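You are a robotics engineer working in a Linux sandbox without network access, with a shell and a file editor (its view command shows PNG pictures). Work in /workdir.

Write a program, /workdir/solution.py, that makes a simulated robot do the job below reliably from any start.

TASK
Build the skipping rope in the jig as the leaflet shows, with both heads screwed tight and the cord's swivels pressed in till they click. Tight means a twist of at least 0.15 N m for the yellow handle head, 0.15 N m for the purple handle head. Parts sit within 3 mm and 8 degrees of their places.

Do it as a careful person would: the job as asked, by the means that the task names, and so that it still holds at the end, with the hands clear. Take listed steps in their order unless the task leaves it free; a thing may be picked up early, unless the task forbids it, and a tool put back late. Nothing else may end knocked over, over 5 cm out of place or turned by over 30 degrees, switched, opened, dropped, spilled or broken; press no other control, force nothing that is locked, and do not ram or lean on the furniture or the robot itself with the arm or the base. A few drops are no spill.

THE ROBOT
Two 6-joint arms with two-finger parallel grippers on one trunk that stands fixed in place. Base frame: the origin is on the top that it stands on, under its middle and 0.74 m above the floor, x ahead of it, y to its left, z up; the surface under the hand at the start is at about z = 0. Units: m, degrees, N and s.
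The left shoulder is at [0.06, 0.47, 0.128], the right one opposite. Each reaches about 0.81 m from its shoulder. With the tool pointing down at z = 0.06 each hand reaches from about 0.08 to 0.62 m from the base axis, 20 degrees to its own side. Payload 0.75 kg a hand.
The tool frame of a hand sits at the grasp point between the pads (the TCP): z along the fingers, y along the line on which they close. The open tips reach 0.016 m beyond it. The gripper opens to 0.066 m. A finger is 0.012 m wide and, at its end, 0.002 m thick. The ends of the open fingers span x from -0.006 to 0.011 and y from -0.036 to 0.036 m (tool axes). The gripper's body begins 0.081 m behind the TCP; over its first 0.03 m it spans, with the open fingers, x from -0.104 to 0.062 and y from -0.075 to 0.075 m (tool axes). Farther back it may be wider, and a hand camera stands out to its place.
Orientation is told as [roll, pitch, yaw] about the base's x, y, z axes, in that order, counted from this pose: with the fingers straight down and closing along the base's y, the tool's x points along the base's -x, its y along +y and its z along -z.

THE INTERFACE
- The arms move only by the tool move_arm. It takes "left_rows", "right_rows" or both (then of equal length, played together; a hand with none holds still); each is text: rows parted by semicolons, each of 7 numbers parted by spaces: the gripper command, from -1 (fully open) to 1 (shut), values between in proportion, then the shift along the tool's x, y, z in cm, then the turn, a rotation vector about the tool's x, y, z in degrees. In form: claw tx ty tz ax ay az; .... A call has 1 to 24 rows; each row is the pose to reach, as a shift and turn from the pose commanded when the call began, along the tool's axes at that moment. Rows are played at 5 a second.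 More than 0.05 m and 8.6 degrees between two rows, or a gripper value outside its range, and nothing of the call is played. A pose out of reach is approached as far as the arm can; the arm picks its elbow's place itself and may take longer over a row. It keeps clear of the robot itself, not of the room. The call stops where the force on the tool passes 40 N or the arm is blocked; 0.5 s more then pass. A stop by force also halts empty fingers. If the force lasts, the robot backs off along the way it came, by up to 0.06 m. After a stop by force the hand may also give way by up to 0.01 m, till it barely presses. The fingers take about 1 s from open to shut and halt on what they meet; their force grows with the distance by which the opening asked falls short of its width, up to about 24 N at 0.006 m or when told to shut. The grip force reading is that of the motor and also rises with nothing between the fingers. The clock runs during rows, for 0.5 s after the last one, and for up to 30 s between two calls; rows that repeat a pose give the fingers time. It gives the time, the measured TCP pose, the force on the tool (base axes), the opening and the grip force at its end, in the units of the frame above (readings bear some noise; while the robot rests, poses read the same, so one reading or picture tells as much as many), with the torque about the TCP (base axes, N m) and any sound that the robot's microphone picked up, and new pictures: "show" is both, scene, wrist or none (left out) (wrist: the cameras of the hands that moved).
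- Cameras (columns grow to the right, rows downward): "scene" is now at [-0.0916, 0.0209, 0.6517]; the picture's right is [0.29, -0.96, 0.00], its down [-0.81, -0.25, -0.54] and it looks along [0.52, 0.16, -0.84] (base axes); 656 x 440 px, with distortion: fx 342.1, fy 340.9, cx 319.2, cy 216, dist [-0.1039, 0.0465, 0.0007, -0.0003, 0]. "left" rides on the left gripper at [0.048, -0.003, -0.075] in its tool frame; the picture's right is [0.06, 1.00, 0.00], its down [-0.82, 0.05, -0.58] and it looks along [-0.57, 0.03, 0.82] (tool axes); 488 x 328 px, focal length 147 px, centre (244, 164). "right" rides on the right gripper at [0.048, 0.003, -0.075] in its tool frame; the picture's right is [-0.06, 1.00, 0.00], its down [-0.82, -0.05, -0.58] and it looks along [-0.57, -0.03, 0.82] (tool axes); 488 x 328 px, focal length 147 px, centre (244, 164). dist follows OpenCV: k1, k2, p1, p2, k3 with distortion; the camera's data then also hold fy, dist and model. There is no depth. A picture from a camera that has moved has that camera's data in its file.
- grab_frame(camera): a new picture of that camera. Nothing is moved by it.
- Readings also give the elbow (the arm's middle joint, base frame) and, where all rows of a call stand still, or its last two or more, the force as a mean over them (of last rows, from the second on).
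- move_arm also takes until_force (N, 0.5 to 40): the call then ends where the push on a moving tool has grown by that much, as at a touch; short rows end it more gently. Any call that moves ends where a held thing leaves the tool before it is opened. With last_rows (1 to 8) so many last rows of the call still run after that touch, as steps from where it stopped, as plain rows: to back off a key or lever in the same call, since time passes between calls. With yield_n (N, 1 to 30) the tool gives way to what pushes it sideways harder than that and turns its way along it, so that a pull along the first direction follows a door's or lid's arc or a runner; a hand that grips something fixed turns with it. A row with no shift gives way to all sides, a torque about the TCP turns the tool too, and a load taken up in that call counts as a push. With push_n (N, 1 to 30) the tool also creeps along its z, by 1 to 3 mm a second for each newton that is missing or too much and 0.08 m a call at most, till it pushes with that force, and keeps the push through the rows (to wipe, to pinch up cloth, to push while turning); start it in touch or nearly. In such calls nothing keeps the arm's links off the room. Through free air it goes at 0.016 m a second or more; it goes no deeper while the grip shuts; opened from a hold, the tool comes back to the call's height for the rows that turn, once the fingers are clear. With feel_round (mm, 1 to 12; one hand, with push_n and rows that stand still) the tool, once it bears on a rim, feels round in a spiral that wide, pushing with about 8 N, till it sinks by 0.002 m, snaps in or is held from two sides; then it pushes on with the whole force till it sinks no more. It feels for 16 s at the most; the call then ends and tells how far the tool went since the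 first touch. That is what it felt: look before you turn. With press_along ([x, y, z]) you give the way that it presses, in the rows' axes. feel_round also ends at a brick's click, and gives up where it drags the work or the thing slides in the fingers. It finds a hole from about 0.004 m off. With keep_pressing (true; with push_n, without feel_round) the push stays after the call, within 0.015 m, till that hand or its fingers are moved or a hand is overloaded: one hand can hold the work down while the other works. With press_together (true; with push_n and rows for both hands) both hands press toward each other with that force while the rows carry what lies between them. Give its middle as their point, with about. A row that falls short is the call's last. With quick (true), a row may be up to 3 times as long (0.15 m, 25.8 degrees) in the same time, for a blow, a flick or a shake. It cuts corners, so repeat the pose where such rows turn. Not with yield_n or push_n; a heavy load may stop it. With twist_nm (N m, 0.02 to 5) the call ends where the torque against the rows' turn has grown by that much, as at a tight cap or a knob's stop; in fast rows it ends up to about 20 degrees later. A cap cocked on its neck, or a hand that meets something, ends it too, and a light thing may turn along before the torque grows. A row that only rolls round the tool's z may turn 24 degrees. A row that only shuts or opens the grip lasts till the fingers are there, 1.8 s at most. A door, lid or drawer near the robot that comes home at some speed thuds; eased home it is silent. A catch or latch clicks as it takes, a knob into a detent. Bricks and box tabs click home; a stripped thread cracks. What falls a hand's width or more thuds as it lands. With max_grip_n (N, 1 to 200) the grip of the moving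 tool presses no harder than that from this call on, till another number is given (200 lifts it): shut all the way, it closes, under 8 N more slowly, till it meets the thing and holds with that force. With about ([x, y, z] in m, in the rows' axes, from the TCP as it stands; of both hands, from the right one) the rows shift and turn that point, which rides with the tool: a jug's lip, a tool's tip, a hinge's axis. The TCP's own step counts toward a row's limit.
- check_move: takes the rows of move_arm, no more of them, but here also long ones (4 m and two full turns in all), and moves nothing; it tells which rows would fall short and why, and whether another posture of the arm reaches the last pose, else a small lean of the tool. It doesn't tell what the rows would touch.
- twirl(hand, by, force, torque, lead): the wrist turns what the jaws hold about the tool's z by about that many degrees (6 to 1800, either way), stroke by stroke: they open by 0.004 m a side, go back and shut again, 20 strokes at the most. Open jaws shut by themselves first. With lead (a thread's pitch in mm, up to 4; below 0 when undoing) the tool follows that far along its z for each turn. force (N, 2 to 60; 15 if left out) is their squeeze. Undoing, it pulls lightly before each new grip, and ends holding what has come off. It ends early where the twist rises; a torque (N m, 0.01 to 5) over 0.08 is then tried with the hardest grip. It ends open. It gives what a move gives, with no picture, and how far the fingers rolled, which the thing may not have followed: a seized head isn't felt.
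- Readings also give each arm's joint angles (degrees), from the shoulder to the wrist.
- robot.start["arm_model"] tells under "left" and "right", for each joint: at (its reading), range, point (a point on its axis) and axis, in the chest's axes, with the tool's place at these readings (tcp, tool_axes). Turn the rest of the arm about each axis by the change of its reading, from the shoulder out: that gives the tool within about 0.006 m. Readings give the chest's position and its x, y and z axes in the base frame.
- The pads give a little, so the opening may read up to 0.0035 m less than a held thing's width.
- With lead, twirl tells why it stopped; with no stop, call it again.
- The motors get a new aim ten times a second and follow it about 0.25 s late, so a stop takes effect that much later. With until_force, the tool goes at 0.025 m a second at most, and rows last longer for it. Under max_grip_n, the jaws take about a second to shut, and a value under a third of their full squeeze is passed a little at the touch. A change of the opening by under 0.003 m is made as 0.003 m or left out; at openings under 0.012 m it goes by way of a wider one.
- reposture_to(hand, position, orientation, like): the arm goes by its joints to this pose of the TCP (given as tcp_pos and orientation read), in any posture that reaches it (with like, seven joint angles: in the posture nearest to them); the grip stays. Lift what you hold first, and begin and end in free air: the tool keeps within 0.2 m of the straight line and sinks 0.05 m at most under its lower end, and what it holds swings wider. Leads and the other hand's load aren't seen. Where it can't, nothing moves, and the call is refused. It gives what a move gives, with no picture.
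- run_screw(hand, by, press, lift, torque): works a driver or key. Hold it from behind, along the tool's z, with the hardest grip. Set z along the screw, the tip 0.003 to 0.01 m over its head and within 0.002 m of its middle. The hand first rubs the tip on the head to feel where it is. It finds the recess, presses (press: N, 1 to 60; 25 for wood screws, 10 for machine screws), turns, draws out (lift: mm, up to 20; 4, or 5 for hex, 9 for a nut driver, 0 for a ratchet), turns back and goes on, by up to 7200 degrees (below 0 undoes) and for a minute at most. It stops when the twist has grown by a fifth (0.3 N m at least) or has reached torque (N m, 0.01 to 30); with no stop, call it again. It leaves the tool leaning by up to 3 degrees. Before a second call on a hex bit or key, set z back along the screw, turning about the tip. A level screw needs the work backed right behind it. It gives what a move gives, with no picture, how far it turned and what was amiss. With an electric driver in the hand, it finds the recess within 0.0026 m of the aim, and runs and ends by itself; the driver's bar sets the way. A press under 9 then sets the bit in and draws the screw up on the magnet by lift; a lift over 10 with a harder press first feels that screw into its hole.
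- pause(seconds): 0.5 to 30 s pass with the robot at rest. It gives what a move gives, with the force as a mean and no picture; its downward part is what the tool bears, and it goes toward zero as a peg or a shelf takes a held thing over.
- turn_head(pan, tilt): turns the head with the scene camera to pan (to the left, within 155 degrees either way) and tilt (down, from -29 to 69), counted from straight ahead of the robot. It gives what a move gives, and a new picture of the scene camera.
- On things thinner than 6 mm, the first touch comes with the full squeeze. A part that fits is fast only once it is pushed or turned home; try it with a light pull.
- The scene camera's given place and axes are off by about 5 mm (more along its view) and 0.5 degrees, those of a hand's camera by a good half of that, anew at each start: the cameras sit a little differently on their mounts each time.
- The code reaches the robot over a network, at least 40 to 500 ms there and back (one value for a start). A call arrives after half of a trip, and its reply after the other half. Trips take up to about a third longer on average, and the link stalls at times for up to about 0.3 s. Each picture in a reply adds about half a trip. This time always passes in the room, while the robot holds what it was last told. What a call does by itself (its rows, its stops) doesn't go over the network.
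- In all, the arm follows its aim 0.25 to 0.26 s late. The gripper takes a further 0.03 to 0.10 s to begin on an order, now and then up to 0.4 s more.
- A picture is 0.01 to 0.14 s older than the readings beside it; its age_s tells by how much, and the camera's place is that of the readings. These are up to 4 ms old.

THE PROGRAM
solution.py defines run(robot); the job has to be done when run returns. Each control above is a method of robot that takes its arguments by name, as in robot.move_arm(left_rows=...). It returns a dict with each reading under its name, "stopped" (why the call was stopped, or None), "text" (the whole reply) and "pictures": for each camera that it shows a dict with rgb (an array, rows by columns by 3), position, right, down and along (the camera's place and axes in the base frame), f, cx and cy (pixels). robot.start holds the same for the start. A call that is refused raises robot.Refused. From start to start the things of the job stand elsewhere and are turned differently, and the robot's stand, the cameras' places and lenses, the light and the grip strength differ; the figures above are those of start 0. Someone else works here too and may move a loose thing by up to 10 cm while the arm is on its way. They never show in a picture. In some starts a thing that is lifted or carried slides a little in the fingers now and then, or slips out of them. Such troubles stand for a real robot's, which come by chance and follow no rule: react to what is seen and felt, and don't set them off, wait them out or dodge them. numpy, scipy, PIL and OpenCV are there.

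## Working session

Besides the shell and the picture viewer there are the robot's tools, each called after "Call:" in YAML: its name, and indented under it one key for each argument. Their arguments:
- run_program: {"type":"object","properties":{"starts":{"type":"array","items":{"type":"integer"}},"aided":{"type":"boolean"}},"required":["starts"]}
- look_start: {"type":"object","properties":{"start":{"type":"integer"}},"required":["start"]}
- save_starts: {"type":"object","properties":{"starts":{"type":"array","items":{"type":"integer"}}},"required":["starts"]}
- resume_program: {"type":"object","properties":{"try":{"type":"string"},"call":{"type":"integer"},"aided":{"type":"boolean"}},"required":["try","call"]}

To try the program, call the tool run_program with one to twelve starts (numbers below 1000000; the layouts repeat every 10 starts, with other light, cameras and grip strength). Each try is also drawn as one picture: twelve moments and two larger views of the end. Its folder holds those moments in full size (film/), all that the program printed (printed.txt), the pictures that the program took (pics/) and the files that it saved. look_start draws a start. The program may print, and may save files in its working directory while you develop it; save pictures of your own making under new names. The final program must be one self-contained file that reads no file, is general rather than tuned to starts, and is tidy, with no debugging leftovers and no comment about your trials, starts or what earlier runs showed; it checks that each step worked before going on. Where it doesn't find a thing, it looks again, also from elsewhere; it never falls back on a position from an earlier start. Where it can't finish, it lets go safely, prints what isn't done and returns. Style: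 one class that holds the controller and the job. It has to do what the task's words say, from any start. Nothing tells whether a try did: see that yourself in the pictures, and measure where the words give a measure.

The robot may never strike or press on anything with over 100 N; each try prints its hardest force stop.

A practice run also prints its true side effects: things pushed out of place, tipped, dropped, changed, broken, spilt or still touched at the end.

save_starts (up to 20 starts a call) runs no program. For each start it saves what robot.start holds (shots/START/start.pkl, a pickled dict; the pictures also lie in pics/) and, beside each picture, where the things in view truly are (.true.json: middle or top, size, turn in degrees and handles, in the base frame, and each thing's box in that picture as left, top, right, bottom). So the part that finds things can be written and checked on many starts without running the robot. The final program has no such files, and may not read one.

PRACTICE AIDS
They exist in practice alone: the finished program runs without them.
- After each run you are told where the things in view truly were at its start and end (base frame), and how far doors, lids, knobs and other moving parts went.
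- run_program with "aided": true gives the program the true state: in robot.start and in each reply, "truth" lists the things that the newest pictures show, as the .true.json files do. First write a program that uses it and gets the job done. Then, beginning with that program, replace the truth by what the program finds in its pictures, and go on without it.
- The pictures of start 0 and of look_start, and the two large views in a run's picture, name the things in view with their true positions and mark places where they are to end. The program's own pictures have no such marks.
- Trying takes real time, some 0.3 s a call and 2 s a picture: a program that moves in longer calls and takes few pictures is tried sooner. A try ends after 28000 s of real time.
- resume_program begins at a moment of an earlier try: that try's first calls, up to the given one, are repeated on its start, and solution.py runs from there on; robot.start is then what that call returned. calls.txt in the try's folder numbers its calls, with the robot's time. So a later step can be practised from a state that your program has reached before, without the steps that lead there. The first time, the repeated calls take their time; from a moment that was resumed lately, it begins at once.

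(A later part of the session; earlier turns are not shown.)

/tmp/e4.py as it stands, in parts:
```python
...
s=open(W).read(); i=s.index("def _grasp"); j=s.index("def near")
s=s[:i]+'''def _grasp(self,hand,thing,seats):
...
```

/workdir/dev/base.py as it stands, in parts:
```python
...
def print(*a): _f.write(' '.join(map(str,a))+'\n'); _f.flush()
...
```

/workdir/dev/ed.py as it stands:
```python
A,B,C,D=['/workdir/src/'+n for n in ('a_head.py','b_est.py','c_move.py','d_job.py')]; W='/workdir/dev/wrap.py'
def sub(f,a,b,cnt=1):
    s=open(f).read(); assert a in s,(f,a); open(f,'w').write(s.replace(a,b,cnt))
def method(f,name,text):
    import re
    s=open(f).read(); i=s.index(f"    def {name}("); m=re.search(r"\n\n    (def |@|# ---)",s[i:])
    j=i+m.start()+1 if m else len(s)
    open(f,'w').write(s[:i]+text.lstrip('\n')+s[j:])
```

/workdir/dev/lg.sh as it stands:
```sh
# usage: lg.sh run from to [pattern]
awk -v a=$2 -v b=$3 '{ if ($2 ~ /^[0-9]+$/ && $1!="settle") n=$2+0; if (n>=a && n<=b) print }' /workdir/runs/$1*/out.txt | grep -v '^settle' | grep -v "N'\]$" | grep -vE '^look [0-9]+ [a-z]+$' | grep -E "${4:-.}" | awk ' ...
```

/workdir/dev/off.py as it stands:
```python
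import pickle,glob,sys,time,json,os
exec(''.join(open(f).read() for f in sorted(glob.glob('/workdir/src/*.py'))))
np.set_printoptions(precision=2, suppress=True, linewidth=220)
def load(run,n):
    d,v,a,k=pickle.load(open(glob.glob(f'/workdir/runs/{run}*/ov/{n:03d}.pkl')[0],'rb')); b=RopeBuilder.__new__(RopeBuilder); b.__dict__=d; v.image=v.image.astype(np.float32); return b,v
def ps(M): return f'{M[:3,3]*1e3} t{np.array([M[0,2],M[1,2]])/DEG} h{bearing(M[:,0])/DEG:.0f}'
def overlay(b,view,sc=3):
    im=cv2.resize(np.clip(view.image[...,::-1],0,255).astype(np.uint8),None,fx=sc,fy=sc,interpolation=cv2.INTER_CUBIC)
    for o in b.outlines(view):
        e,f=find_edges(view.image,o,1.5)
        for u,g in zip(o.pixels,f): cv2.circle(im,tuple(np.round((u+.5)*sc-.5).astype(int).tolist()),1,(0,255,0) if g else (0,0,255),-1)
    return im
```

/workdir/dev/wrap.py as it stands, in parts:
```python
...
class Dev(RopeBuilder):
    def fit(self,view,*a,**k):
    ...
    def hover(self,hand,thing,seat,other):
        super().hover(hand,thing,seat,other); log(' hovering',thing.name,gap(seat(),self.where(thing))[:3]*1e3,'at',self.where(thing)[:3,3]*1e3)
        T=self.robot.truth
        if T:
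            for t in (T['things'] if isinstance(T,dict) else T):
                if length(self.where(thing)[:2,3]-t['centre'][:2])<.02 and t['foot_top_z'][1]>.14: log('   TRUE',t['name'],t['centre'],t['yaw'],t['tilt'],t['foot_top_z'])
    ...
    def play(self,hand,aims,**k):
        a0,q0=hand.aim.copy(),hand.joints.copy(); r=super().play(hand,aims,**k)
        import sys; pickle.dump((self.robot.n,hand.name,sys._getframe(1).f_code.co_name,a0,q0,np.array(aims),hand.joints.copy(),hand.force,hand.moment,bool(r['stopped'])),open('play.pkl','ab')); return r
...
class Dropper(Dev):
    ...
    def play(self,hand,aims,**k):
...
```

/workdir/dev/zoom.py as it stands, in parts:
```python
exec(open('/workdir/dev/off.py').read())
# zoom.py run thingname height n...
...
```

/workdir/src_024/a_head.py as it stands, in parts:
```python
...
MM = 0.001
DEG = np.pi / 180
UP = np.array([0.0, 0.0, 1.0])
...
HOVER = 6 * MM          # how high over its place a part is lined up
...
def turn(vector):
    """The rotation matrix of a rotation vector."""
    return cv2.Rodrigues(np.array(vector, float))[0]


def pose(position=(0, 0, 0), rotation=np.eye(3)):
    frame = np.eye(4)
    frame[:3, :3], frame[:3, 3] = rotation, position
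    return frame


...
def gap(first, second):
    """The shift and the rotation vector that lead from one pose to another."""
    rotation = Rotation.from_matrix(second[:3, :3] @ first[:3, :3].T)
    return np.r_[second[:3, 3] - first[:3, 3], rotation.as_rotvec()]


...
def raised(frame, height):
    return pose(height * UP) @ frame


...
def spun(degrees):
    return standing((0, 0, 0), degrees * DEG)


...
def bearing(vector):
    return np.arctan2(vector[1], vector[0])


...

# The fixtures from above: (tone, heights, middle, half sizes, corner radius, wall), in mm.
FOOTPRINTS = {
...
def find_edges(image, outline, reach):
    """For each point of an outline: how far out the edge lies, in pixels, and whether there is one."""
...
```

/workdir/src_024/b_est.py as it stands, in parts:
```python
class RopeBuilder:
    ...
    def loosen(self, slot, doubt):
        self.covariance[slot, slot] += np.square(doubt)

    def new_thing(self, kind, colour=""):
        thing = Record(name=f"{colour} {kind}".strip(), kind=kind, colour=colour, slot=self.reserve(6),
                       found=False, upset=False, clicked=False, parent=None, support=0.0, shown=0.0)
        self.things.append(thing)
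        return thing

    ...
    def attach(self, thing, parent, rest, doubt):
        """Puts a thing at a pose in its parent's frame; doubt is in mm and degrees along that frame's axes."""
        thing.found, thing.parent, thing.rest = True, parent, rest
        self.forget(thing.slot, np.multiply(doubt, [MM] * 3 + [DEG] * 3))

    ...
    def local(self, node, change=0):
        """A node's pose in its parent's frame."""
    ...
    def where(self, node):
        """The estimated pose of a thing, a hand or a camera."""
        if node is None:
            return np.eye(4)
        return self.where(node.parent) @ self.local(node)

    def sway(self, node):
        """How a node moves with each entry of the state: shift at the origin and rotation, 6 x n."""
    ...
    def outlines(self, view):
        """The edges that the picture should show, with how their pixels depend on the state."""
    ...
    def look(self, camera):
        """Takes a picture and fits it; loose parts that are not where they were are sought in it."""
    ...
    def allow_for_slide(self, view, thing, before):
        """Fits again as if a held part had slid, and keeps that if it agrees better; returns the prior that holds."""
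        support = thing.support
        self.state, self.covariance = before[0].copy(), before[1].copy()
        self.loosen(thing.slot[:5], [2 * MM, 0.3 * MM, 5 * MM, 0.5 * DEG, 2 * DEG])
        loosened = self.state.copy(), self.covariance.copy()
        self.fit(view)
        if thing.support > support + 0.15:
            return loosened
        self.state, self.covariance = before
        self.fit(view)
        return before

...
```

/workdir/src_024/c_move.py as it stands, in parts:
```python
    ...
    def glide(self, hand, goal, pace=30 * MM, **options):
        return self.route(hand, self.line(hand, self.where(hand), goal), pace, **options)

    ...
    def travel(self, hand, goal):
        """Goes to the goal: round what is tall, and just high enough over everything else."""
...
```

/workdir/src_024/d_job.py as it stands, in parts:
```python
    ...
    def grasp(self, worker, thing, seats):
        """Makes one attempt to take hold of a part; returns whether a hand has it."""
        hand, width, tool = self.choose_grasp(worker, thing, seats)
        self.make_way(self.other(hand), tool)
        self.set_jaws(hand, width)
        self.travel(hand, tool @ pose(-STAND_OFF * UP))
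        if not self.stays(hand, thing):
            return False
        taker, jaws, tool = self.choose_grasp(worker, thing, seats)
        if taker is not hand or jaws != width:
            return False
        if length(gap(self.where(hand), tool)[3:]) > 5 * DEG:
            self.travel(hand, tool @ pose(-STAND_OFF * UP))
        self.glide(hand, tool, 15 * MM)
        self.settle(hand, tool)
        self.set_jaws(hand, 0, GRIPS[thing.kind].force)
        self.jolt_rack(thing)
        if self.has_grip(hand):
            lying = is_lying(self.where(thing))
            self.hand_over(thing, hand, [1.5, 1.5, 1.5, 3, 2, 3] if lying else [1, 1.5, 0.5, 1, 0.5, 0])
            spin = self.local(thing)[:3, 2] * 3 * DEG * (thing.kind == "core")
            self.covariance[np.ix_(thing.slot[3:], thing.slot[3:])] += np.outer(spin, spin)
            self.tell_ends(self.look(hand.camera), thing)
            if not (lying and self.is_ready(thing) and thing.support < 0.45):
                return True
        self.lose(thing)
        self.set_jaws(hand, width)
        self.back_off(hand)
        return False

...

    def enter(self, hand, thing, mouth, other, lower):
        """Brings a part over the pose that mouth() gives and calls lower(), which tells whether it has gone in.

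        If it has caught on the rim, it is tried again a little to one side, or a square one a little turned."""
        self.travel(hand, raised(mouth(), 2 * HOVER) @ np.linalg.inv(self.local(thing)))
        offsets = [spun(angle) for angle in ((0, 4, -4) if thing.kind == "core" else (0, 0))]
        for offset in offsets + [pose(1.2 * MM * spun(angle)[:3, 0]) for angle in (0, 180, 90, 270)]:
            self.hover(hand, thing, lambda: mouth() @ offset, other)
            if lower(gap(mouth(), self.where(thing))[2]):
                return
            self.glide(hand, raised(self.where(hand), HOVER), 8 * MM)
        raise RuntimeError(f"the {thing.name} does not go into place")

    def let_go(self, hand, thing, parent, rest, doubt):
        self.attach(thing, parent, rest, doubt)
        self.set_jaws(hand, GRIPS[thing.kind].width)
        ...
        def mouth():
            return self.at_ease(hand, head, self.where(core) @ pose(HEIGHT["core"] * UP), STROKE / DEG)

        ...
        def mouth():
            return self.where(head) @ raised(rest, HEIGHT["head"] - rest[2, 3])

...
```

View /workdir/v/z.png

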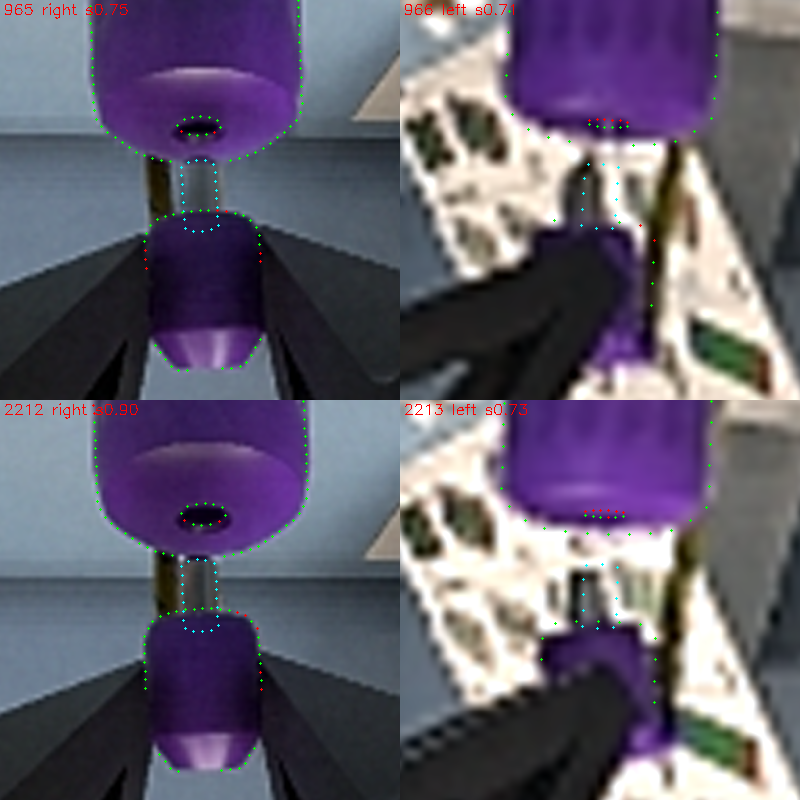

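```bash
cd /workdir && cat > /tmp/q.py <<'E'
exec(open('/workdir/dev/off.py').read())
for n in (938,949,950,965,966,976,992):
    b,v=load('024_start60',n); s=b.swivels['purple']
    def rep():
        J=(b.sway(s)-b.sway(b.heads['purple'])); p=b.where(s)[:3,3]; J=J[:3]+np.cross(J[3:].T,p).T
        return f'{b.local(s)[:3,3]*1e3} sd {np.sqrt(np.diag(b.covariance))[s.slot[:3]]*1e3} rel sd {np.sqrt(np.diag(J@b.covariance@J.T))*1e3}'
    a=rep(); b.fit(v); print(n,a,'->',rep())
    if n==950:
        for o in b.outlines(v):
            if o.owner is s:
                e,f=find_edges(v.image,o,5); print(np.c_[o.pixels,o.normals,e,f].round(1)[::2])
E
OMP_NUM_THREADS=1 python3 /tmp/q.py;  OMP_NUM_THREADS=1 python3 dev/zoom.py 024_start60 'purple swivel' 12 932 938 949 950 2>&1 | tail -n 1; sed -n 395,406p runs/024_start60/out.txt; grep -h -E '^look.*HELD' runs/024_start6[1-9]/out.txt | awk '$3=="right"' | grep -E 't\[ *-[23456]' | awk '{k=$NF; if (k!=p) print; p=k}' | head -20
```

```text
938 [17.51 -1.67 22.61] sd [2.24 1.53 5.02] rel sd [3.48 3.02 3.52] -> [15.01 -0.36 24.86] sd [0.78 0.3  1.44] rel sd [1.36 1.08 0.79]
949 [15.   -0.36 24.87] sd [0.78 0.3  1.44] rel sd [1.59 0.42 0.44] -> [14.83 -0.3  25.39] sd [0.58 0.22 1.07] rel sd [1.17 0.24 0.26]
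950 [14.83 -0.3  25.38] sd [0.58 0.22 1.07] rel sd [1.18 0.25 0.28] -> [14.69 -0.32 25.63] sd [0.36 0.22 0.58] rel sd [0.62 0.22 0.21]
[[252.6 166.2   1.    0.   -1.7   1. ]
 [252.4 170.4   1.    0.   -0.3   1. ]
 [242.9 164.5  -0.1  -1.   -0.3   1. ]
 [251.2 164.9   0.2  -1.   -1.7   1. ]]
965 [14.69 -0.32 25.63] sd [0.36 0.22 0.58] rel sd [0.62 0.22 0.22] -> [14.66 -0.28 25.71] sd [0.32 0.19 0.54] rel sd [0.58 0.19 0.17]
966 [14.66 -0.28 25.7 ] sd [0.32 0.19 0.54] rel sd [0.58 0.19 0.19] -> [14.52 -0.3  25.97] sd [0.3  0.19 0.47] rel sd [0.5  0.19 0.18]
976 [14.51 -0.23 25.98] sd [0.28 0.17 0.45] rel sd [0.48 0.17 0.17] -> [14.52 -0.23 25.97] sd [0.26 0.17 0.41] rel sd [0.44 0.17 0.16]
992 [14.47 -0.24 26.03] sd [0.25 0.16 0.4 ] rel sd [0.42 0.15 0.17] -> [14.42 -0.24 26.11] sd [0.23 0.16 0.37] rel sd [0.39 0.15 0.16]
IndexError: list index out of range
> 918 1506.6 move_arm left {} [0.3417, 0.1962, 0.1895] F[0.0, -0.3, 13.7] M[-0.14, -0.22, 0.02] w0.0151 g33.5 ['heard: snap']
dip 12.0 sunk 2.4 in 9 [ 0. -0.3 13.7]
look 924 left
seen 924 yellow swivel 1.0 0.34 [-0.1 0. 28.8] t[-0.1 0. ] h0
TRUE yellow swivel [0.338, 0.188, 0.178] yaw -86.0 tilt 0 [0.163, 0.193]
MARK done 924
STEP 924 purple swivel on purple head
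look 930 right
settle 3 calls err [-0.6 0.3 -0.5] [ 0.1 0.8 -0.3]
look 938 right pswi:0.5 HELD 0.5 [16.3 -0.4 22.6] t[-46.7 0.9] h-86
look 938 right HELD 0.8 [15. -0.4 24.9] t[-46.4 0.8] h-86
look 949 right HELD 0.8 [14.8 -0.3 25.4] t[-45.8 0.6] h-86
look 944 right HELD 0.7 [11.8 0.2 27.4] t[-36.8 -0.2] h-64
look 914 right HELD 0.8 [13.6 0.3 25.9] t[-36.7 -0.1] h-72
look 894 right HELD 0.9 [13.8 0.5 26.8] t[-35.4 -0.8] h-115
look 898 right HELD 1.0 [13.7 0.4 26.9] t[-35.1 -0.7] h-116
look 935 right HELD 0.8 [15.4 0.4 26. ] t[-37. -0.3] h-71
look 908 right HELD 0.8 [15.5 0.1 27.6] t[-36.6 0.1] h-123
look 971 right HELD 0.9 [16.9 0.2 24.3] t[-42.7 0.4] h-85
look 846 right HELD 0.2 [15.3 0.8 24.2] t[-42.3 -0.7] h-126
look 901 right HELD 0.8 [10.7 -0. 29.2] t[-28.5 -0.6] h-44
look 899 right HELD 0.9 [15.8 -0.2 26.3] t[-37.1 0.2] h-115
look 1011 right HELD 0.6 [12.9 -0.5 27.2] t[-36.6 0.9] h-74
look 1011 right HELD 0.6 [11.7 -0.1 29.3] t[-36.2 1.2] h-73
look 1011 right HELD 0.6 [12.9 -0.5 27.2] t[-36.6 0.9] h-74
look 852 right HELD 1.0 [10.4 0.3 32.7] t[-28.6 0.9] h-119
look 904 right HELD 0.5 [14.3 -0.4 27.1] t[-36.9 0.1] h-71
look 1021 right HELD 1.0 [11. -0.3 29. ] t[-28.5 0.6] h-126
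look 1087 right HELD 0.8 [11. 0.2 28.9] t[-28.7 -0.1] h-69
look 912 right HELD 0.7 [13.3 0.4 26. ] t[-36.5 -0.2] h-72
look 912 right HELD 0.8 [12.9 0.3 26.6] t[-35.8 -0.2] h-71
look 912 right HELD 0.7 [13.3 0.4 26. ] t[-36.5 -0.2] h-72/tmp/q.py:6: RuntimeWarning: invalid value encountered in sqrt
  return f'{b.local(s)[:3,3]*1e3} sd {np.sqrt(np.diag(b.covariance))[s.slot[:3]]*1e3} rel sd {np.sqrt(np.diag(J@b.covariance@J.T))*1e3}'
```

View /workdir/v/z.png

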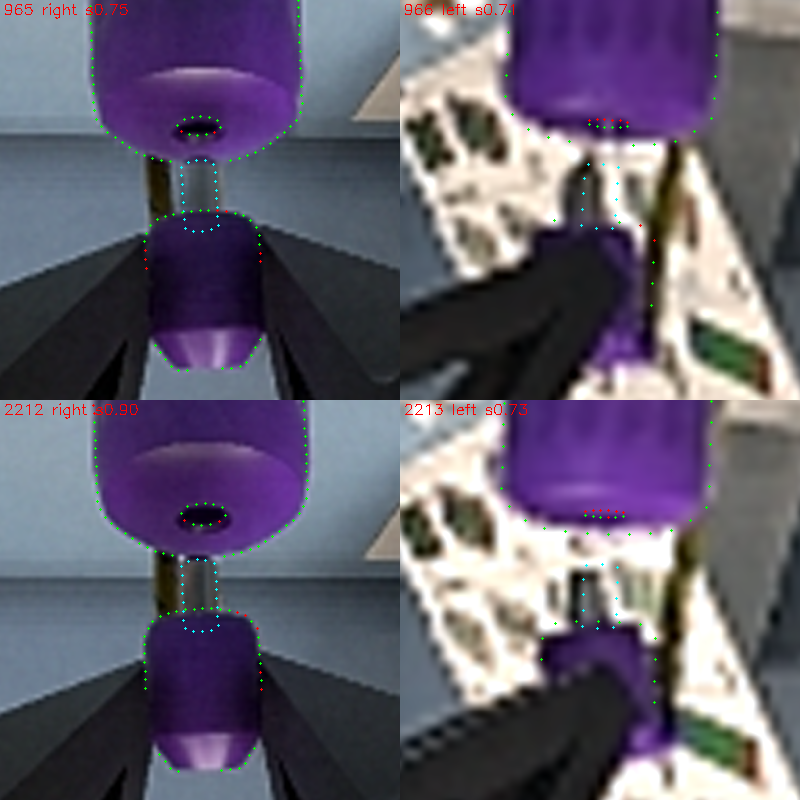

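```bash
cd /workdir && cat > dev/hv.py <<'E'
import sys,glob,re,collections
C=collections.defaultdict(list); S=collections.defaultdict(list)
for d in sorted(sum([glob.glob(f'/workdir/runs/{a}*') for a in sys.argv[1:]],[])):
    k=None
    for l in open(d+'/out.txt'):
        if l.startswith('STEP'): k=' '.join(l.split()[2:4]) if 'ring' not in l else 'ring'; C[k].append(0); S[k].append(0)
        if l.startswith('hovering'): C[k][-1]+=1
        if l.startswith('settle'): S[k][-1]+=int(l.split()[1])
for k in C: print(k,dict(collections.Counter(C[k])),'settle calls',sum(S[k])//len(S[k]))
E
python3 dev/hv.py 024; grep -h '^tighten' runs/024*/out.txt | cut -c1-60 | tr '\n' ';'; echo; for s in 62 65; do n=$([ $s = 62 ] && echo 813 || echo 819); grep -E "^$n " runs/024_start$s/rc.txt | cut -c1-420; done; python3 - <<'E'
import pickle,numpy as np
np.set_printoptions(precision=1,suppress=True,linewidth=200)
for s,n in ((62,813),(65,819)):
    f=open(f'/workdir/runs/024_start{s}/play.pkl','rb')
    while True:
        try: r=pickle.load(f)
        except EOFError: break
        if n-2<=r[0]<=n+1 and r[1]=='left': print(r[0],r[2],'aim0',np.degrees(r[3]),'q0',np.degrees(r[4]),'elbow aims',np.degrees(r[5][:,2]),'q1',np.degrees(r[6]))
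E
```

```text
purple core {1: 10} settle calls 16
yellow core {1: 8, 2: 2} settle calls 22
ring {1: 97, 2: 3} settle calls 6
white counter {1: 10, 0: 20} settle calls 4
yellow head {1: 10} settle calls 25
purple head {1: 10} settle calls 34
yellow swivel {1: 10} settle calls 28
purple swivel {23: 1, 1: 9} settle calls 112
tighten True 13 32 to 10 [-0.08, 0.0, 0.37];tighten False 23 -53 to -98 [-0.01, 0.03, 0.07];tighten True 5 157 to 151 [0.06, 0.17, 0.43];tighten True 5 38 to 31 [-0.02, -0.05, 0.36];tighten True 5 -58 to -64 [-0.21, -0.16, 0.5];tighten True 6 42 to 35 [0.03, 0.06, 0.37];tighten False 23 10 to -34 [-0.08, 0.03, 0.05];tighten True 13 159 to 139 [-0.01, 0.06, 0.38];tighten True 7 23 to 12 [-0.02, -0.03, 0.3];tighten True 11 -79 to -98 [-0.07, -0.05, 0.34];tighten True 10 29 to 12 [0.01, 0.03, 0.32];tighten True 7 -81 to -91 [0.15, 0.13, 0.28];tighten True 9 28 to 14 [-0.07, -0.05, 0.31];tighten False 23 -83 to -126 [0.22, 0.08, 0.25];tighten True 6 158 to 151 [-0.06, 0.08, 0.51];tighten True 16 29 to 1 [0.02, 0.08, 0.3];tighten False 23 -41 to -85 [0.16, 0.03, 0.08];tighten True 12 155 to 135 [-0.08, 0.05, 0.42];tighten True 6 25 to 16 [0.01, 0.08, 0.37];tighten True 20 -54 to -91 [-0.12, -0.1, 0.5];tighten True 15 20 to -7 [-0.01, -0.06, 0.3];tighten True 12 -71 to -92 [0.01, -0.06, 0.38];tighten True 6 16 to 8 [0.0, -0.04, 0.4];tighten True 21 -54 to -91 [-0.16, -0.08, 0.36];
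813 1040.8 move_arm left {} [0.1664, -0.1657, 0.0937] F[1.0, 3.0, -1.0] M[-0.04, 0.06, 0.02] w0.0295 g0.1 ['left hand out of reach, approached as far as the arm can: row 1 (row 1: the arm is stretched; short by 0.005 m and 1.0 degrees)']
819 1129.9 move_arm left {} [0.3093, 0.0047, 0.1687] F[0.3, -0.4, -0.3] M[0.03, 0.01, -0.01] w0.0303 g0.1 ['left hand out of reach, approached as far as the arm can: row 12 (row 12: the arm is stretched; short by 0.011 m and 5.0 degrees)']
814 set_jaws aim0 [ 85.6  61.9  16.5 -16.8  85.1  43. ] q0 [ 85.6  61.9  16.5 -16.8  85.1  43. ] elbow aims [16.5 16.5] q1 [ 85.6  61.7  16.9 -16.8  84.8  43.1]
818 set_jaws aim0 [ 53.1  22.6  60.6   0.5  96.6 152.4] q0 [ 53.1  22.2  60.8   0.7  96.4 154. ] elbow aims [60.8 60.8] q1 [ 53.1  22.3  60.7   0.8  96.7 155.3]
820 set_jaws aim0 [ 66.9  55.6  12.6 -15.7 120.9 118.1] q0 [ 66.9  55.6  12.6 -15.7 120.9 118.1] elbow aims [12.6 12.6] q1 [ 66.9  54.5  14.9 -15.5 119.7 118.4]
```

```bash
cd /workdir && grep -h -E 'TRUE (yellow|purple) swivel .*0\.178\]' runs/0*/out.txt | awk '{print $8}' | sort -n | uniq -c | tr -s ' \n' ' '; echo; ls runs/024_start65 | head -30 | tr '\n' ' '; echo; ls runs/024_start65/pics | tail -n 12 | tr '\n' ' '; echo;  W=150 sh dev/lg.sh 024_start65 814 876 'look|hover|TRUE yellow sw|dip'; for f in runs/024_start65/pics/*.true.json; do python3 - $f <<'E'
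import json,sys
T=json.load(open(sys.argv[1])); T=T['things'] if isinstance(T,dict) else T
for t in T:
    if t['name']=='yellow swivel' and t['yaw']!=-66: print(sys.argv[1][-22:],t['centre'],t['yaw'],t['tilt'])
E
done 2>/dev/null | head
```

```text
 3 -96.0 6 -91.0 3 -90.0 7 -89.0 8 -88.0 1 -86.0 1 -85.0 2 -79.0 
calls.txt ck_148.pkl ck_184.pkl ck_217.pkl ck_250.pkl ck_283.pkl ck_315.pkl ck_359.pkl ck_396.pkl ck_465.pkl ck_503.pkl ck_518.pkl ck_558.pkl ck_592.pkl ck_679.pkl ck_690.pkl ck_79.pkl ck_814.pkl ck_876.pkl ck_969.pkl film film.png out.txt ov pics play.pkl printed.txt rc.txt solution.py 
966_right.json 966_right.png 967_left.json 967_left.png 971_right.json 971_right.png 972_left.json 972_left.png 987_right.json 987_right.png 988_left.json 988_left.png 
look 832 left HELD 0.7 [15.5 0.7 24.1] t[-42.3 -0.6] h-126
look 845 left wcou:0.1 HELD 0.9 [15.3 0.8 24.2] t[-42.3 -0.7] h-126
look 846 right HELD 0.2 [15.3 0.8 24.2] t[-42.3 -0.7] h-126
look 850 left wcou:0.2 HELD 0.9 [15.2 0.8 24.4] t[-42.3 -0.7] h-126
look 851 right HELD 0.4 [15.3 0.8 24.3] t[-42.4 -0.7] h-126
hovering yellow swivel [-0.9 0.6 6.1] at [340.2 187.5 177.8]
TRUE yellow swivel [0.336, 0.189, 0.193] -78.0 1 [0.178, 0.208]
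dip 11.1 sunk 12.7 in 9 [-1.5 1.2 -1.8]
dip 12.0 sunk 2.2 in 10 [ 1.6 0.2 11.6]
look 876 left wcou:0.2
TRUE yellow swivel [0.338, 0.188, 0.178] yaw -79.0 tilt 0 [0.163, 0.193]
```

```bash
cd /workdir && OMP_NUM_THREADS=1 python3 dev/zoom.py 024_start65 'yellow swivel' 18 832 845 846 850 851 876 2>&1 | tail -n 1
```

```text
(no output)
```

View /workdir/v/z.png

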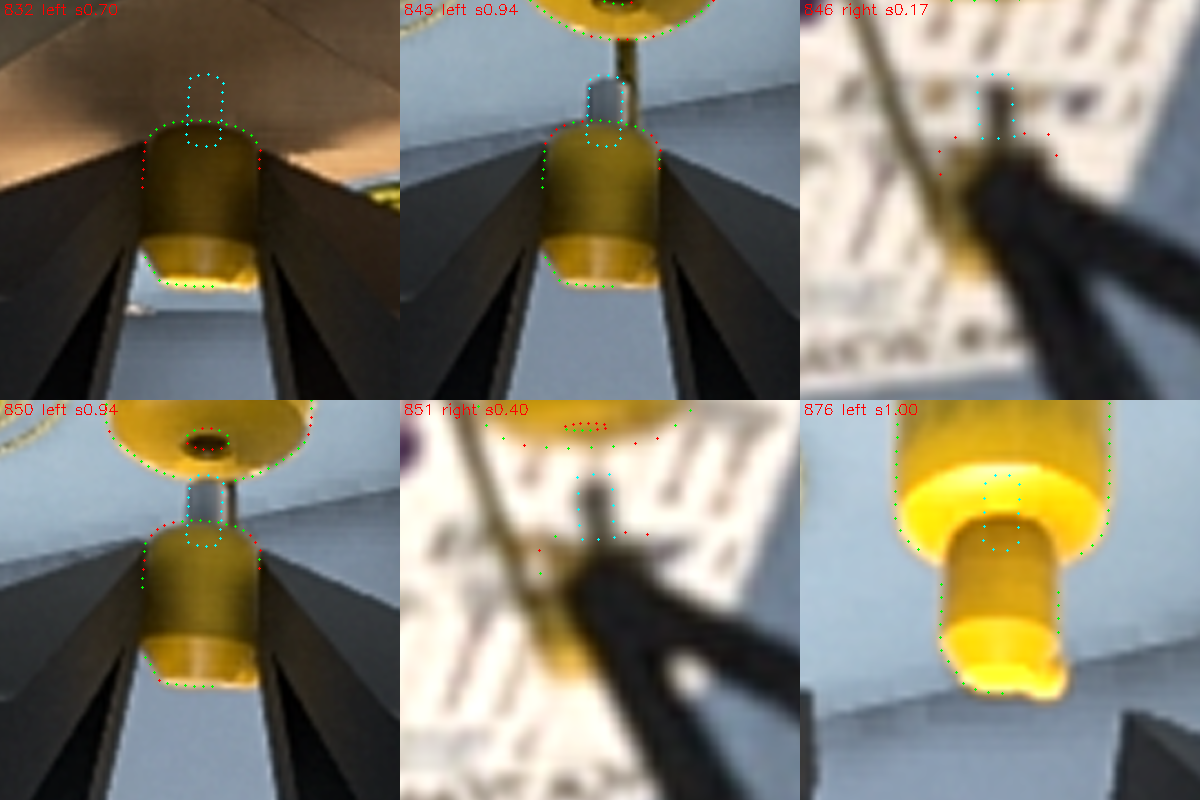

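```bash
cd /workdir && cat > /tmp/e7.py <<'E'
exec(open('/workdir/dev/ed.py').read())
sub(B,'''    def new_thing(self''','''    def loosen_along(self, slot, doubt):
        self.covariance[np.ix_(slot, slot)] += np.outer(doubt, doubt)

    def new_thing(self''')
sub(B,'''        self.loosen(thing.slot[:5], [2 * MM, 0.3 * MM, 5 * MM, 0.5 * DEG, 2 * DEG])
''','''        self.loosen(thing.slot[:5], [0.7 * MM, 0.3 * MM, 0.7 * MM, 0.5 * DEG, 2 * DEG])
        self.loosen_along(thing.slot[:3], 5 * MM * self.where(thing.parent)[2, :3])
''')
sub(D,'''            spin = self.local(thing)[:3, 2] * 3 * DEG * (thing.kind == "core")
            self.covariance[np.ix_(thing.slot[3:], thing.slot[3:])] += np.outer(spin, spin)
''','''            self.loosen_along(thing.slot[3:], 3 * DEG * self.local(thing)[:3, 2] * (thing.kind == "core"))
''')
method(D,'enter','''
    def enter(self, hand, thing, mouth, other, lower):
        """Brings a part over the pose that mouth() gives and calls lower(), which tells whether it has gone in.

        If it has caught on the rim, it is tried again a little farther off, or a square one a little turned."""
        self.travel(hand, raised(mouth(), 2 * HOVER) @ np.linalg.inv(self.local(thing)))
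        heading = turn((bearing(self.where(hand)[:, 1]) - 90 * DEG) * UP)
        for *shift, angle in TRIALS:
            if thing.kind == "core" or not angle:
                self.hover(hand, thing, lambda: pose(heading[:, :2] @ shift * MM) @ mouth() @ spun(angle), other)
                if lower(gap(mouth(), self.where(thing))[2]):
                    return
                self.glide(hand, raised(self.where(hand), HOVER), 8 * MM)
        raise RuntimeError(f"the {thing.name} does not go into place")
''')
sub(D,'TRIALS','GROPING')
sub(A,'''# The fixtures from above''','''# How a part feels for its place: mm ahead of the hand, which its camera judges worst, mm aside, and degrees of turn.
GROPING = [(0, 0, 0), (0, 0, 4), (0, 0, -4), (0, 0, 0), (1.3, 0, 0), (-1.3, 0, 0), (0, 0, 9), (0, 0, -9),
           (2.6, 0, 0), (-2.6, 0, 0), (0, 1.2, 0), (0, -1.2, 0), (3.9, 0, 0), (-3.9, 0, 0)]

# The fixtures from above''')
E
python3 /tmp/e7.py; cat > /tmp/q.py <<'E'
exec(open('/workdir/dev/off.py').read())
b,v=load('024_start60',938); s=b.swivels['purple']; b.snap=lambda c:v
b.attach(s,s.parent,s.rest,[1,1.5,.5,1,.5,0]); b.look(b.right.camera); print(ps(b.local(s)),s.support)
for run in sorted(glob.glob('/workdir/runs/024*')):
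  L=open(run+'/out.txt').read().split('\n')
  for name in ('yellow swivel','purple swivel'):
    i=next(k for k,l in enumerate(L) if l.startswith('STEP') and name in l); n=next(int(l.split()[1]) for l in L[i:] if 'HELD' in l)
    j=next(k for k in range(i,len(L)) if L[k].startswith('hovering')); T=[l for l in L[j:j+8] if l.startswith('TRUE '+name)]
    b,v=load(run.split('/')[-1],n); s=b.swivels[name.split()[0]]; b.snap=lambda c:v
    b.attach(s,s.parent,s.rest,[1,1.5,.5,1,.5,0]); p0=b.local(s); b.look(s.parent.camera); p1=b.local(s)
    up=b.where(s.parent)[2,:3]; ah=np.cross([0,1,0],up); last=np.array(L[j-1].split('[')[1].split(']')[0].split(),float)*MM
    f=lambda d:np.array([d@ah,d@up])*1e3
    print(run[-2:],name[0],'first look',f(p1[:3,3]-p0[:3,3]),round(s.support,2),'last (old)',f(last-p0[:3,3]),L[j].split('swivel')[1].split('at')[0],T[0][19:42] if T else '')
E
OMP_NUM_THREADS=1 python3 /tmp/q.py
```

```text
[16.27 -0.4  22.64] t[-46.72   0.85] h-86 0.4864864864864865
60 y first look [0.42 0.28] 0.74 last (old) [-3.59 30.14]  [-1.2 0.7 7.5]  [0.339, 0.189, 0.192] -
60 p first look [0.75 0.98] 0.49 last (old) [4.51 0.47]  [-0.5 -0.4 5.2]  
61 y first look [-0.16 -0.01] 0.78 last (old) [-2.67 31.12]  [-0.7 0.9 6.7]  [0.337, 0.188, 0.193] -
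61 p first look [1.27 1.18] 0.7 last (old) [-7.99 30.66]  [-0.3 0. 4.9]  
62 y first look [0.89 0.54] 0.82 last (old) [1.31 0.36]  [-0.2 0.7 6.1]  [0.337, 0.189, 0.193] -
62 p first look [0.69 0.73] 0.84 last (old) [0.72 0.78]  [-0.3 -1. 6.7]  
63 y first look [0.28 4.  ] 0.85 last (old) [0.81 3.87]  [-1. 0.3 7. ]  [0.336, 0.188, 0.194] -
63 p first look [0.57 0.37] 0.84 last (old) [-4.84 31.  ]  [-0.3 0.1 5.1]  
64 y first look [0.74 0.89] 0.82 last (old) [-0.11  1.38]  [-1.2 0.9 8.2]  [0.336, 0.189, 0.196] -
64 p first look [0.64 0.57] 0.88 last (old) [-4.34 28.57]  [-0.8 0.1 8. ]  
65 y first look [ 0.1  -0.11] 0.7 last (old) [ 0.37 -0.14]  [-0.9 0.6 6.1]  [0.336, 0.189, 0.193] -
65 p first look [0.67 0.33] 0.8 last (old) [1.21 0.38]  [-0.8 -0.8 8.4]  
66 y first look [-0.4  -0.39] 0.79 last (old) [-5.45 29.5 ]  [-0.6 1. 6.7]  [0.338, 0.188, 0.195] -
66 p first look [0.84 0.81] 0.56 last (old) [-5.96 30.  ]  [-0.4 -0.3 6.3]  
67 y first look [-0.24 -0.49] 0.68 last (old) [ 2.17 -2.33]  [-0.3 0.2 6.4]  [0.337, 0.189, 0.193] -
67 p first look [0.84 0.77] 0.52 last (old) [-5.25 30.11]  [ 0.1 -0.6 6.6]  
68 y first look [-0.45 -0.23] 0.88 last (old) [-4.9  28.97]  [-0.2 0.9 7.7]  [0.287, 0.188, 0.195] -
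68 p first look [1.11 0.64] 0.82 last (old) [1.17 0.65]  [-0.4 -1. 6.4]  
69 y first look [-2.2  -5.53] 0.38 last (old) [-6.53 -1.9 ]  [-0.8 0.1 6.3]  [0.336, 0.189, 0.194] -
69 p first look [0.29 0.28] 0.74 last (old) [0.3  0.21]  [-0.3 -0.9 7.7]  
```

```bash
cd /workdir && grep -A9 'STEP.*yellow swivel' runs/024_start69/out.txt | cut -c1-150;  grep -A7 'STEP.*yellow swivel' runs/024_start63/out.txt | cut -c1-150; awk '$1>=836 && $1<=850' runs/024_start69/rc.txt | cut -c1-150
```

```text
STEP 832 yellow swivel on yellow head
look 838 left
settle 7 calls err [-0. -0.4 0. ] [-0.1 0.1 0.3]
look 850 left yswi:0.0 HELD 0.0 [ 6.8 -2.1 31.4] t[-19.6 0.1] h-112
look 850 left HELD 0.8 [13.3 0.3 31. ] t[-18. -0.1] h-112
look 863 left HELD 0.9 [13.3 0.4 31.3] t[-17.4 -0.5] h-112
look 864 right HELD 0.7 [13.5 0.4 31. ] t[-17.5 -0.5] h-112
settle 2 calls err [ 0.2 -0.3 -0.1] [ 0. -0.2 -0.2]
look 868 left HELD 0.9 [13.4 0.5 31.1] t[-17.2 -0.6] h-112
look 869 right HELD 0.8 [13.6 0.5 30.9] t[-17.3 -0.6] h-112
STEP 862 yellow swivel on yellow head
look 869 left
settle 7 calls err [-0. 0.1 -1. ] [-0.2 0.6 0.1]
look 881 left HELD 0.7 [13.6 0.6 28.9] t[-36.7 -1. ] h-115
look 881 left HELD 0.9 [14.1 0.6 26.3] t[-35.8 -0.9] h-115
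look 893 left HELD 0.8 [13.6 0.4 27.1] t[-35.4 -0.7] h-115
look 894 right HELD 0.9 [13.8 0.5 26.8] t[-35.4 -0.8] h-115
settle 1 calls err [-0.2 -0.1 0.6] [-0. -0.1 -0.3]
836 1151.8 move_arm left {'max_grip_n': 200} [0.3436, 0.0946, 0.2182] F[0.8, -0.5, 1.4] M[0.07, 0.09, -0.01] w0.0296 g0.1 
837 1157.2 move_arm left {} [0.1552, -0.1352, 0.0903] F[-0.5, 1.5, 0.0] M[0.06, 0.01, 0.03] w0.0296 g0.1 
841 1160.8 move_arm left {} [0.1673, -0.1483, 0.0389] F[-0.1, -1.2, 2.4] M[0.06, 0.03, 0.0] w0.0296 g0.1 
842 1162.0 move_arm left {} [0.1643, -0.1376, 0.0342] F[1.2, -6.8, 5.0] M[0.11, -0.04, -0.05] w0.0296 g0.0 
843 1163.3 move_arm left {} [0.1533, -0.1431, 0.0423] F[0.7, 5.8, 0.1] M[-0.04, -0.06, -0.05] w0.0299 g0.7 
844 1164.8 move_arm left {} [0.157, -0.1428, 0.0397] F[0.1, -2.0, 0.9] M[0.06, 0.03, 0.01] w0.0296 g0.1 
845 1166.1 move_arm left {} [0.1568, -0.1407, 0.0342] F[1.7, -7.8, 2.7] M[0.08, -0.02, 0.05] w0.0296 g0.4 
846 1167.4 move_arm left {} [0.1557, -0.138, 0.0342] F[1.0, -4.9, -0.2] M[-0.08, -0.05, -0.02] w0.0296 g0.0 
847 1168.8 move_arm left {} [0.1558, -0.1394, 0.0378] F[-0.4, -4.6, -0.7] M[0.04, 0.03, 0.01] w0.0296 g0.2 
848 1170.2 move_arm left {} [0.1556, -0.1409, 0.04] F[0.5, -4.8, -0.6] M[0.0, -0.04, 0.02] w0.0296 g0.0 
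849 1171.9 move_arm left {'max_grip_n': 200} [0.1565, -0.1385, 0.0404] F[-1.6, 2.6, -1.0] M[-0.11, 0.03, -0.01] w0.0154 g33.0 
```

```bash
cd /workdir && cat > dev/pl.py <<'E'
import pickle,numpy as np,sys
np.set_printoptions(precision=1,suppress=True,linewidth=200)
f=open(f'/workdir/runs/{sys.argv[1]}/play.pkl','rb')
while True:
    try: r=pickle.load(f)
    except EOFError: break
    if int(sys.argv[2])<=r[0]<=int(sys.argv[3]): print(r[0],r[1][0],r[2],'lead0',np.degrees(r[3]-r[4]),'aim',np.degrees(r[5][-1]),'q-aim',np.degrees(r[6]-r[5][-1]),'min elbow',np.degrees(r[5][:,2].min()).round(1))
E
python3 dev/pl.py 024_start69 833 849; python3 - <<'E'
import pickle,numpy as np,glob
np.set_printoptions(precision=1,suppress=True,linewidth=200)
for d in sorted(glob.glob('/workdir/runs/024*')):
    f=open(d+'/play.pkl','rb'); n=0
    while True:
        try: r=pickle.load(f)
        except EOFError: break
        if r[2]=='follow':
            n+=1; e=np.degrees(r[6]-r[5][-1])
            if np.abs(e[:5]).max()>1.8: print(d[-2:],r[0],r[1][0],'aim',np.degrees(r[5][-1]).round(),'q-aim',e,'min elbow',np.degrees(r[5][:,2].min()).round(1),r[7])
E
```

```text
833 r follow lead0 [ 0.1 -0.  -0.3  0.4  0.1 -0.1] aim [ 23.8 -20.3 108.9  -1.   89.4   0.1] q-aim [-0.3 -0.3  0.7  0.5 -0.6 -0.3] min elbow 108.9
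836 l set_jaws lead0 [-0.   0.4 -0.2 -0.1  0.1 -2.2] aim [ 53.2  23.6  59.   -0.6  97.9 -86.3] q-aim [ 0.  -0.1  0.1 -0.1 -0.2  2.4] min elbow 59.0
837 l follow lead0 [-0.   0.1 -0.1  0.1  0.2 -2.4] aim [ 86.5  43.9  51.  -14.2  70.4  39.1] q-aim [-0.9  3.6 -6.8 -0.5  3.6  0.7] min elbow 51.0
841 l follow lead0 [ 0.9 -3.9  7.3  0.5 -4.  -0.7] aim [ 85.1  50.3  49.7 -13.9  65.5  38.5] q-aim [-0.6  3.3 -7.3 -0.8  3.9  1.2] min elbow 44.3
842 l nudge lead0 [ 0.6 -3.3  7.3  0.8 -3.9 -1.2] aim [ 85.8  46.6  56.7 -13.3  62.2  39.6] q-aim [-1.3  3.2 -5.9 -1.3  2.4  1.1] min elbow 51.1
843 l nudge lead0 [ 1.3 -1.6  2.6  1.3 -1.1 -1.1] aim [ 86.5  49.6  49.2 -12.7  65.9  37.6] q-aim [-1.1  1.3 -2.2 -0.9  1.6  1.2] min elbow 49.2
844 l nudge lead0 [ 0.5 -1.3  0.7  0.5 -0.6 -0.6] aim [ 85.4  48.7  50.1 -14.7  65.2  38.7] q-aim [-0.1  2.2 -2.4 -0.2  1.5  0.5] min elbow 48.1
845 l nudge lead0 [ 0.1 -2.2  1.2 -0.1 -0.7 -0.5] aim [ 85.4  47.7  50.6 -14.5  65.1  39.2] q-aim [-0.1  2.8 -1.2 -0.4  0.3  0.6] min elbow 49.2
846 l nudge lead0 [ 0.1 -1.4  0.7  0.4 -0.2 -0.6] aim [ 85.4  48.5  49.5 -14.1  65.9  38.1] q-aim [-0.1  1.6  0.3 -0.4 -0.1  0.9] min elbow 49.5
847 l nudge lead0 [ 0.1 -0.9 -0.3  0.3  0.2 -0.5] aim [ 85.3  49.   49.1 -14.1  65.9  38.9] q-aim [-0.2  1.2  0.1  0.1  0.3 -0.1] min elbow 49.1
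848 l nudge lead0 [ 0.2 -1.2 -0.2  0.1 -0.3  0.1] aim [ 85.2  48.8  49.  -13.8  65.6  38.9] q-aim [-0.   1.2  0.2 -0.3  0.2  0.1] min elbow 49.0
849 l set_jaws lead0 [ 0.  -0.7 -0.2  0.3 -0.2 -0.1] aim [ 85.2  50.   49.2 -14.1  65.8  39. ] q-aim [-0.  -0.5  0.9 -0.3 -0.1  0.6] min elbow 49.2
60 803 l aim [ 71.  44.  38. -11. 108. 116.] q-aim [-0.4  2.  -4.  -0.2  2.1  0.6] min elbow 37.8 [-1.6  5.1 -2. ]
60 804 l aim [ 87.  54.  36. -27.  88.  81.] q-aim [-0.7  3.4 -6.2 -0.3  3.  -0.3] min elbow 31.5 [ 0.2 -1.4  0.6]
60 808 l aim [ 84.  57.  39. -27.  81.  82.] q-aim [ 0.   3.7 -7.8 -0.9  4.  -0.5] min elbow 31.7 [-0.9 -1.9  6.7]
60 1874 r aim [ 78.  50.  26. -47.  85.  67.] q-aim [ 0.1 -1.6  2.  -0.1 -0.8  0.7] min elbow 26.4 [-1.1 -4.8 -1.5]
60 1875 r aim [ 78.  48.  29. -47.  84.  69.] q-aim [-0.1  0.9 -2.4 -0.1  1.2 -1.1] min elbow 27.3 [-0.3 -1.1 -1.2]
62 808 l aim [ 75.  37.  49. -13.  93.  98.] q-aim [-0.7  3.3 -6.3 -0.4  3.6  2.8] min elbow 49.4 [-0.7  4.  -0.3]
62 809 l aim [ 88.  47.  46. -16.  70.  43.] q-aim [ -1.3   6.7 -12.7  -0.9   6.5   1.1] min elbow 46.2 [-0.9 -3.3  0.9]
62 921 l aim [ 58. -32. 139. -10.  22.  12.] q-aim [ 0.6 -0.3  0.4 -1.9  0.3  1.4] min elbow 134.3 [-1.   0.3  0.8]
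63 939 r aim [ 73.  39.  43. -31.  74.  52.] q-aim [-0.3  1.9 -2.6  0.4  1.4 -1. ] min elbow 41.8 [1.  4.5 1.5]
63 942 l aim [ 53. -33. 140.   4.  24.  -5.] q-aim [ 0.2 -0.3 -0.  -2.   0.2  1.6] min elbow 133.1 [-0.2  1.   1.6]
64 424 l aim [-17. -14. 151.   0.  45.   1.] q-aim [ 0.1 -0.2 -0.2  1.9  0.1 -0.7] min elbow 145.5 [ 0.3 -0.5  1.9]
64 886 l aim [ 78.  51.  46. -34.  60.  59.] q-aim [-0.3  1.2 -2.9  0.3  1.8 -0.7] min elbow 45.5 [-0.1  4.7 -0.3]
64 890 l aim [ 75.  62.  33. -32.  60.  55.] q-aim [-0.   1.2 -2.4  0.2  1.4 -0.2] min elbow 32.7 [-0.3  2.6  0.1]
64 979 r aim [ 78.  51.  24. -47.  85.  66.] q-aim [ 0.1 -1.9  3.1 -0.5 -1.4  1.3] min elbow 24.4 [-1.3 -4.3 -1.2]
65 836 l aim [ 46.  -9. 116. -21.  28.  30.] q-aim [-0.5 -0.1 -0.1  2.1 -0.5 -1.9] min elbow 94.7 [ 1.5 -2.8  0.5]
66 873 l aim [ 72.  54.  21. -24. 106.  86.] q-aim [-0.1  3.4 -7.  -0.6  3.6 -1.3] min elbow 20.6 [-0.1  0.4  0. ]
66 874 l aim [ 78.  48.  51. -33.  51.  48.] q-aim [ 0.3  1.9 -0.8 -0.5  0.5  0.3] min elbow 21.3 [ 1.  -6.2 -0.6]
66 878 l aim [ 76.  61.  35. -30.  54.  43.] q-aim [ 0.   1.2 -2.6  0.3  1.4 -1. ] min elbow 34.7 [-1.4  5.8  2. ]
67 908 r aim [ 74.  40.  41. -35.  74.  51.] q-aim [-0.1  1.9 -0.9  0.2  0.7 -0.4] min elbow 39.5 [1.5 6.1 0.7]
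67 911 l aim [ 55. -33. 140.  -3.  24.   1.] q-aim [ 0.7 -0.3 -0.1 -2.3  0.7  2. ] min elbow 133.1 [ 0.5 -0.1  0. ]
69 86 l aim [ 40.  -7. 121.  19.  39. -37.] q-aim [-0.2  0.2 -0.   1.9 -0.1 -1.2] min elbow 79.0 [ 1.7 -1.8 -0.4]
69 452 l aim [ 54.  35.  49.  -1. 109.  -3.] q-aim [ 0.  -0.5  1.8  0.1 -1.3 -0.1] min elbow 49.0 [-2.   1.6 -1.3]
69 837 l aim [ 87.  44.  51. -14.  70.  39.] q-aim [-0.9  3.6 -6.8 -0.5  3.6  0.7] min elbow 51.0 [-0.5  1.5  0. ]
69 841 l aim [ 85.  50.  50. -14.  66.  39.] q-aim [-0.6  3.3 -7.3 -0.8  3.9  1.2] min elbow 44.3 [-0.1 -1.2  2.4]
69 916 r aim [ 75.  38.  45. -33.  70.  53.] q-aim [-0.1  2.  -0.9  0.1  0.5 -0.2] min elbow 42.9 [1.4 6.2 0.5]
```

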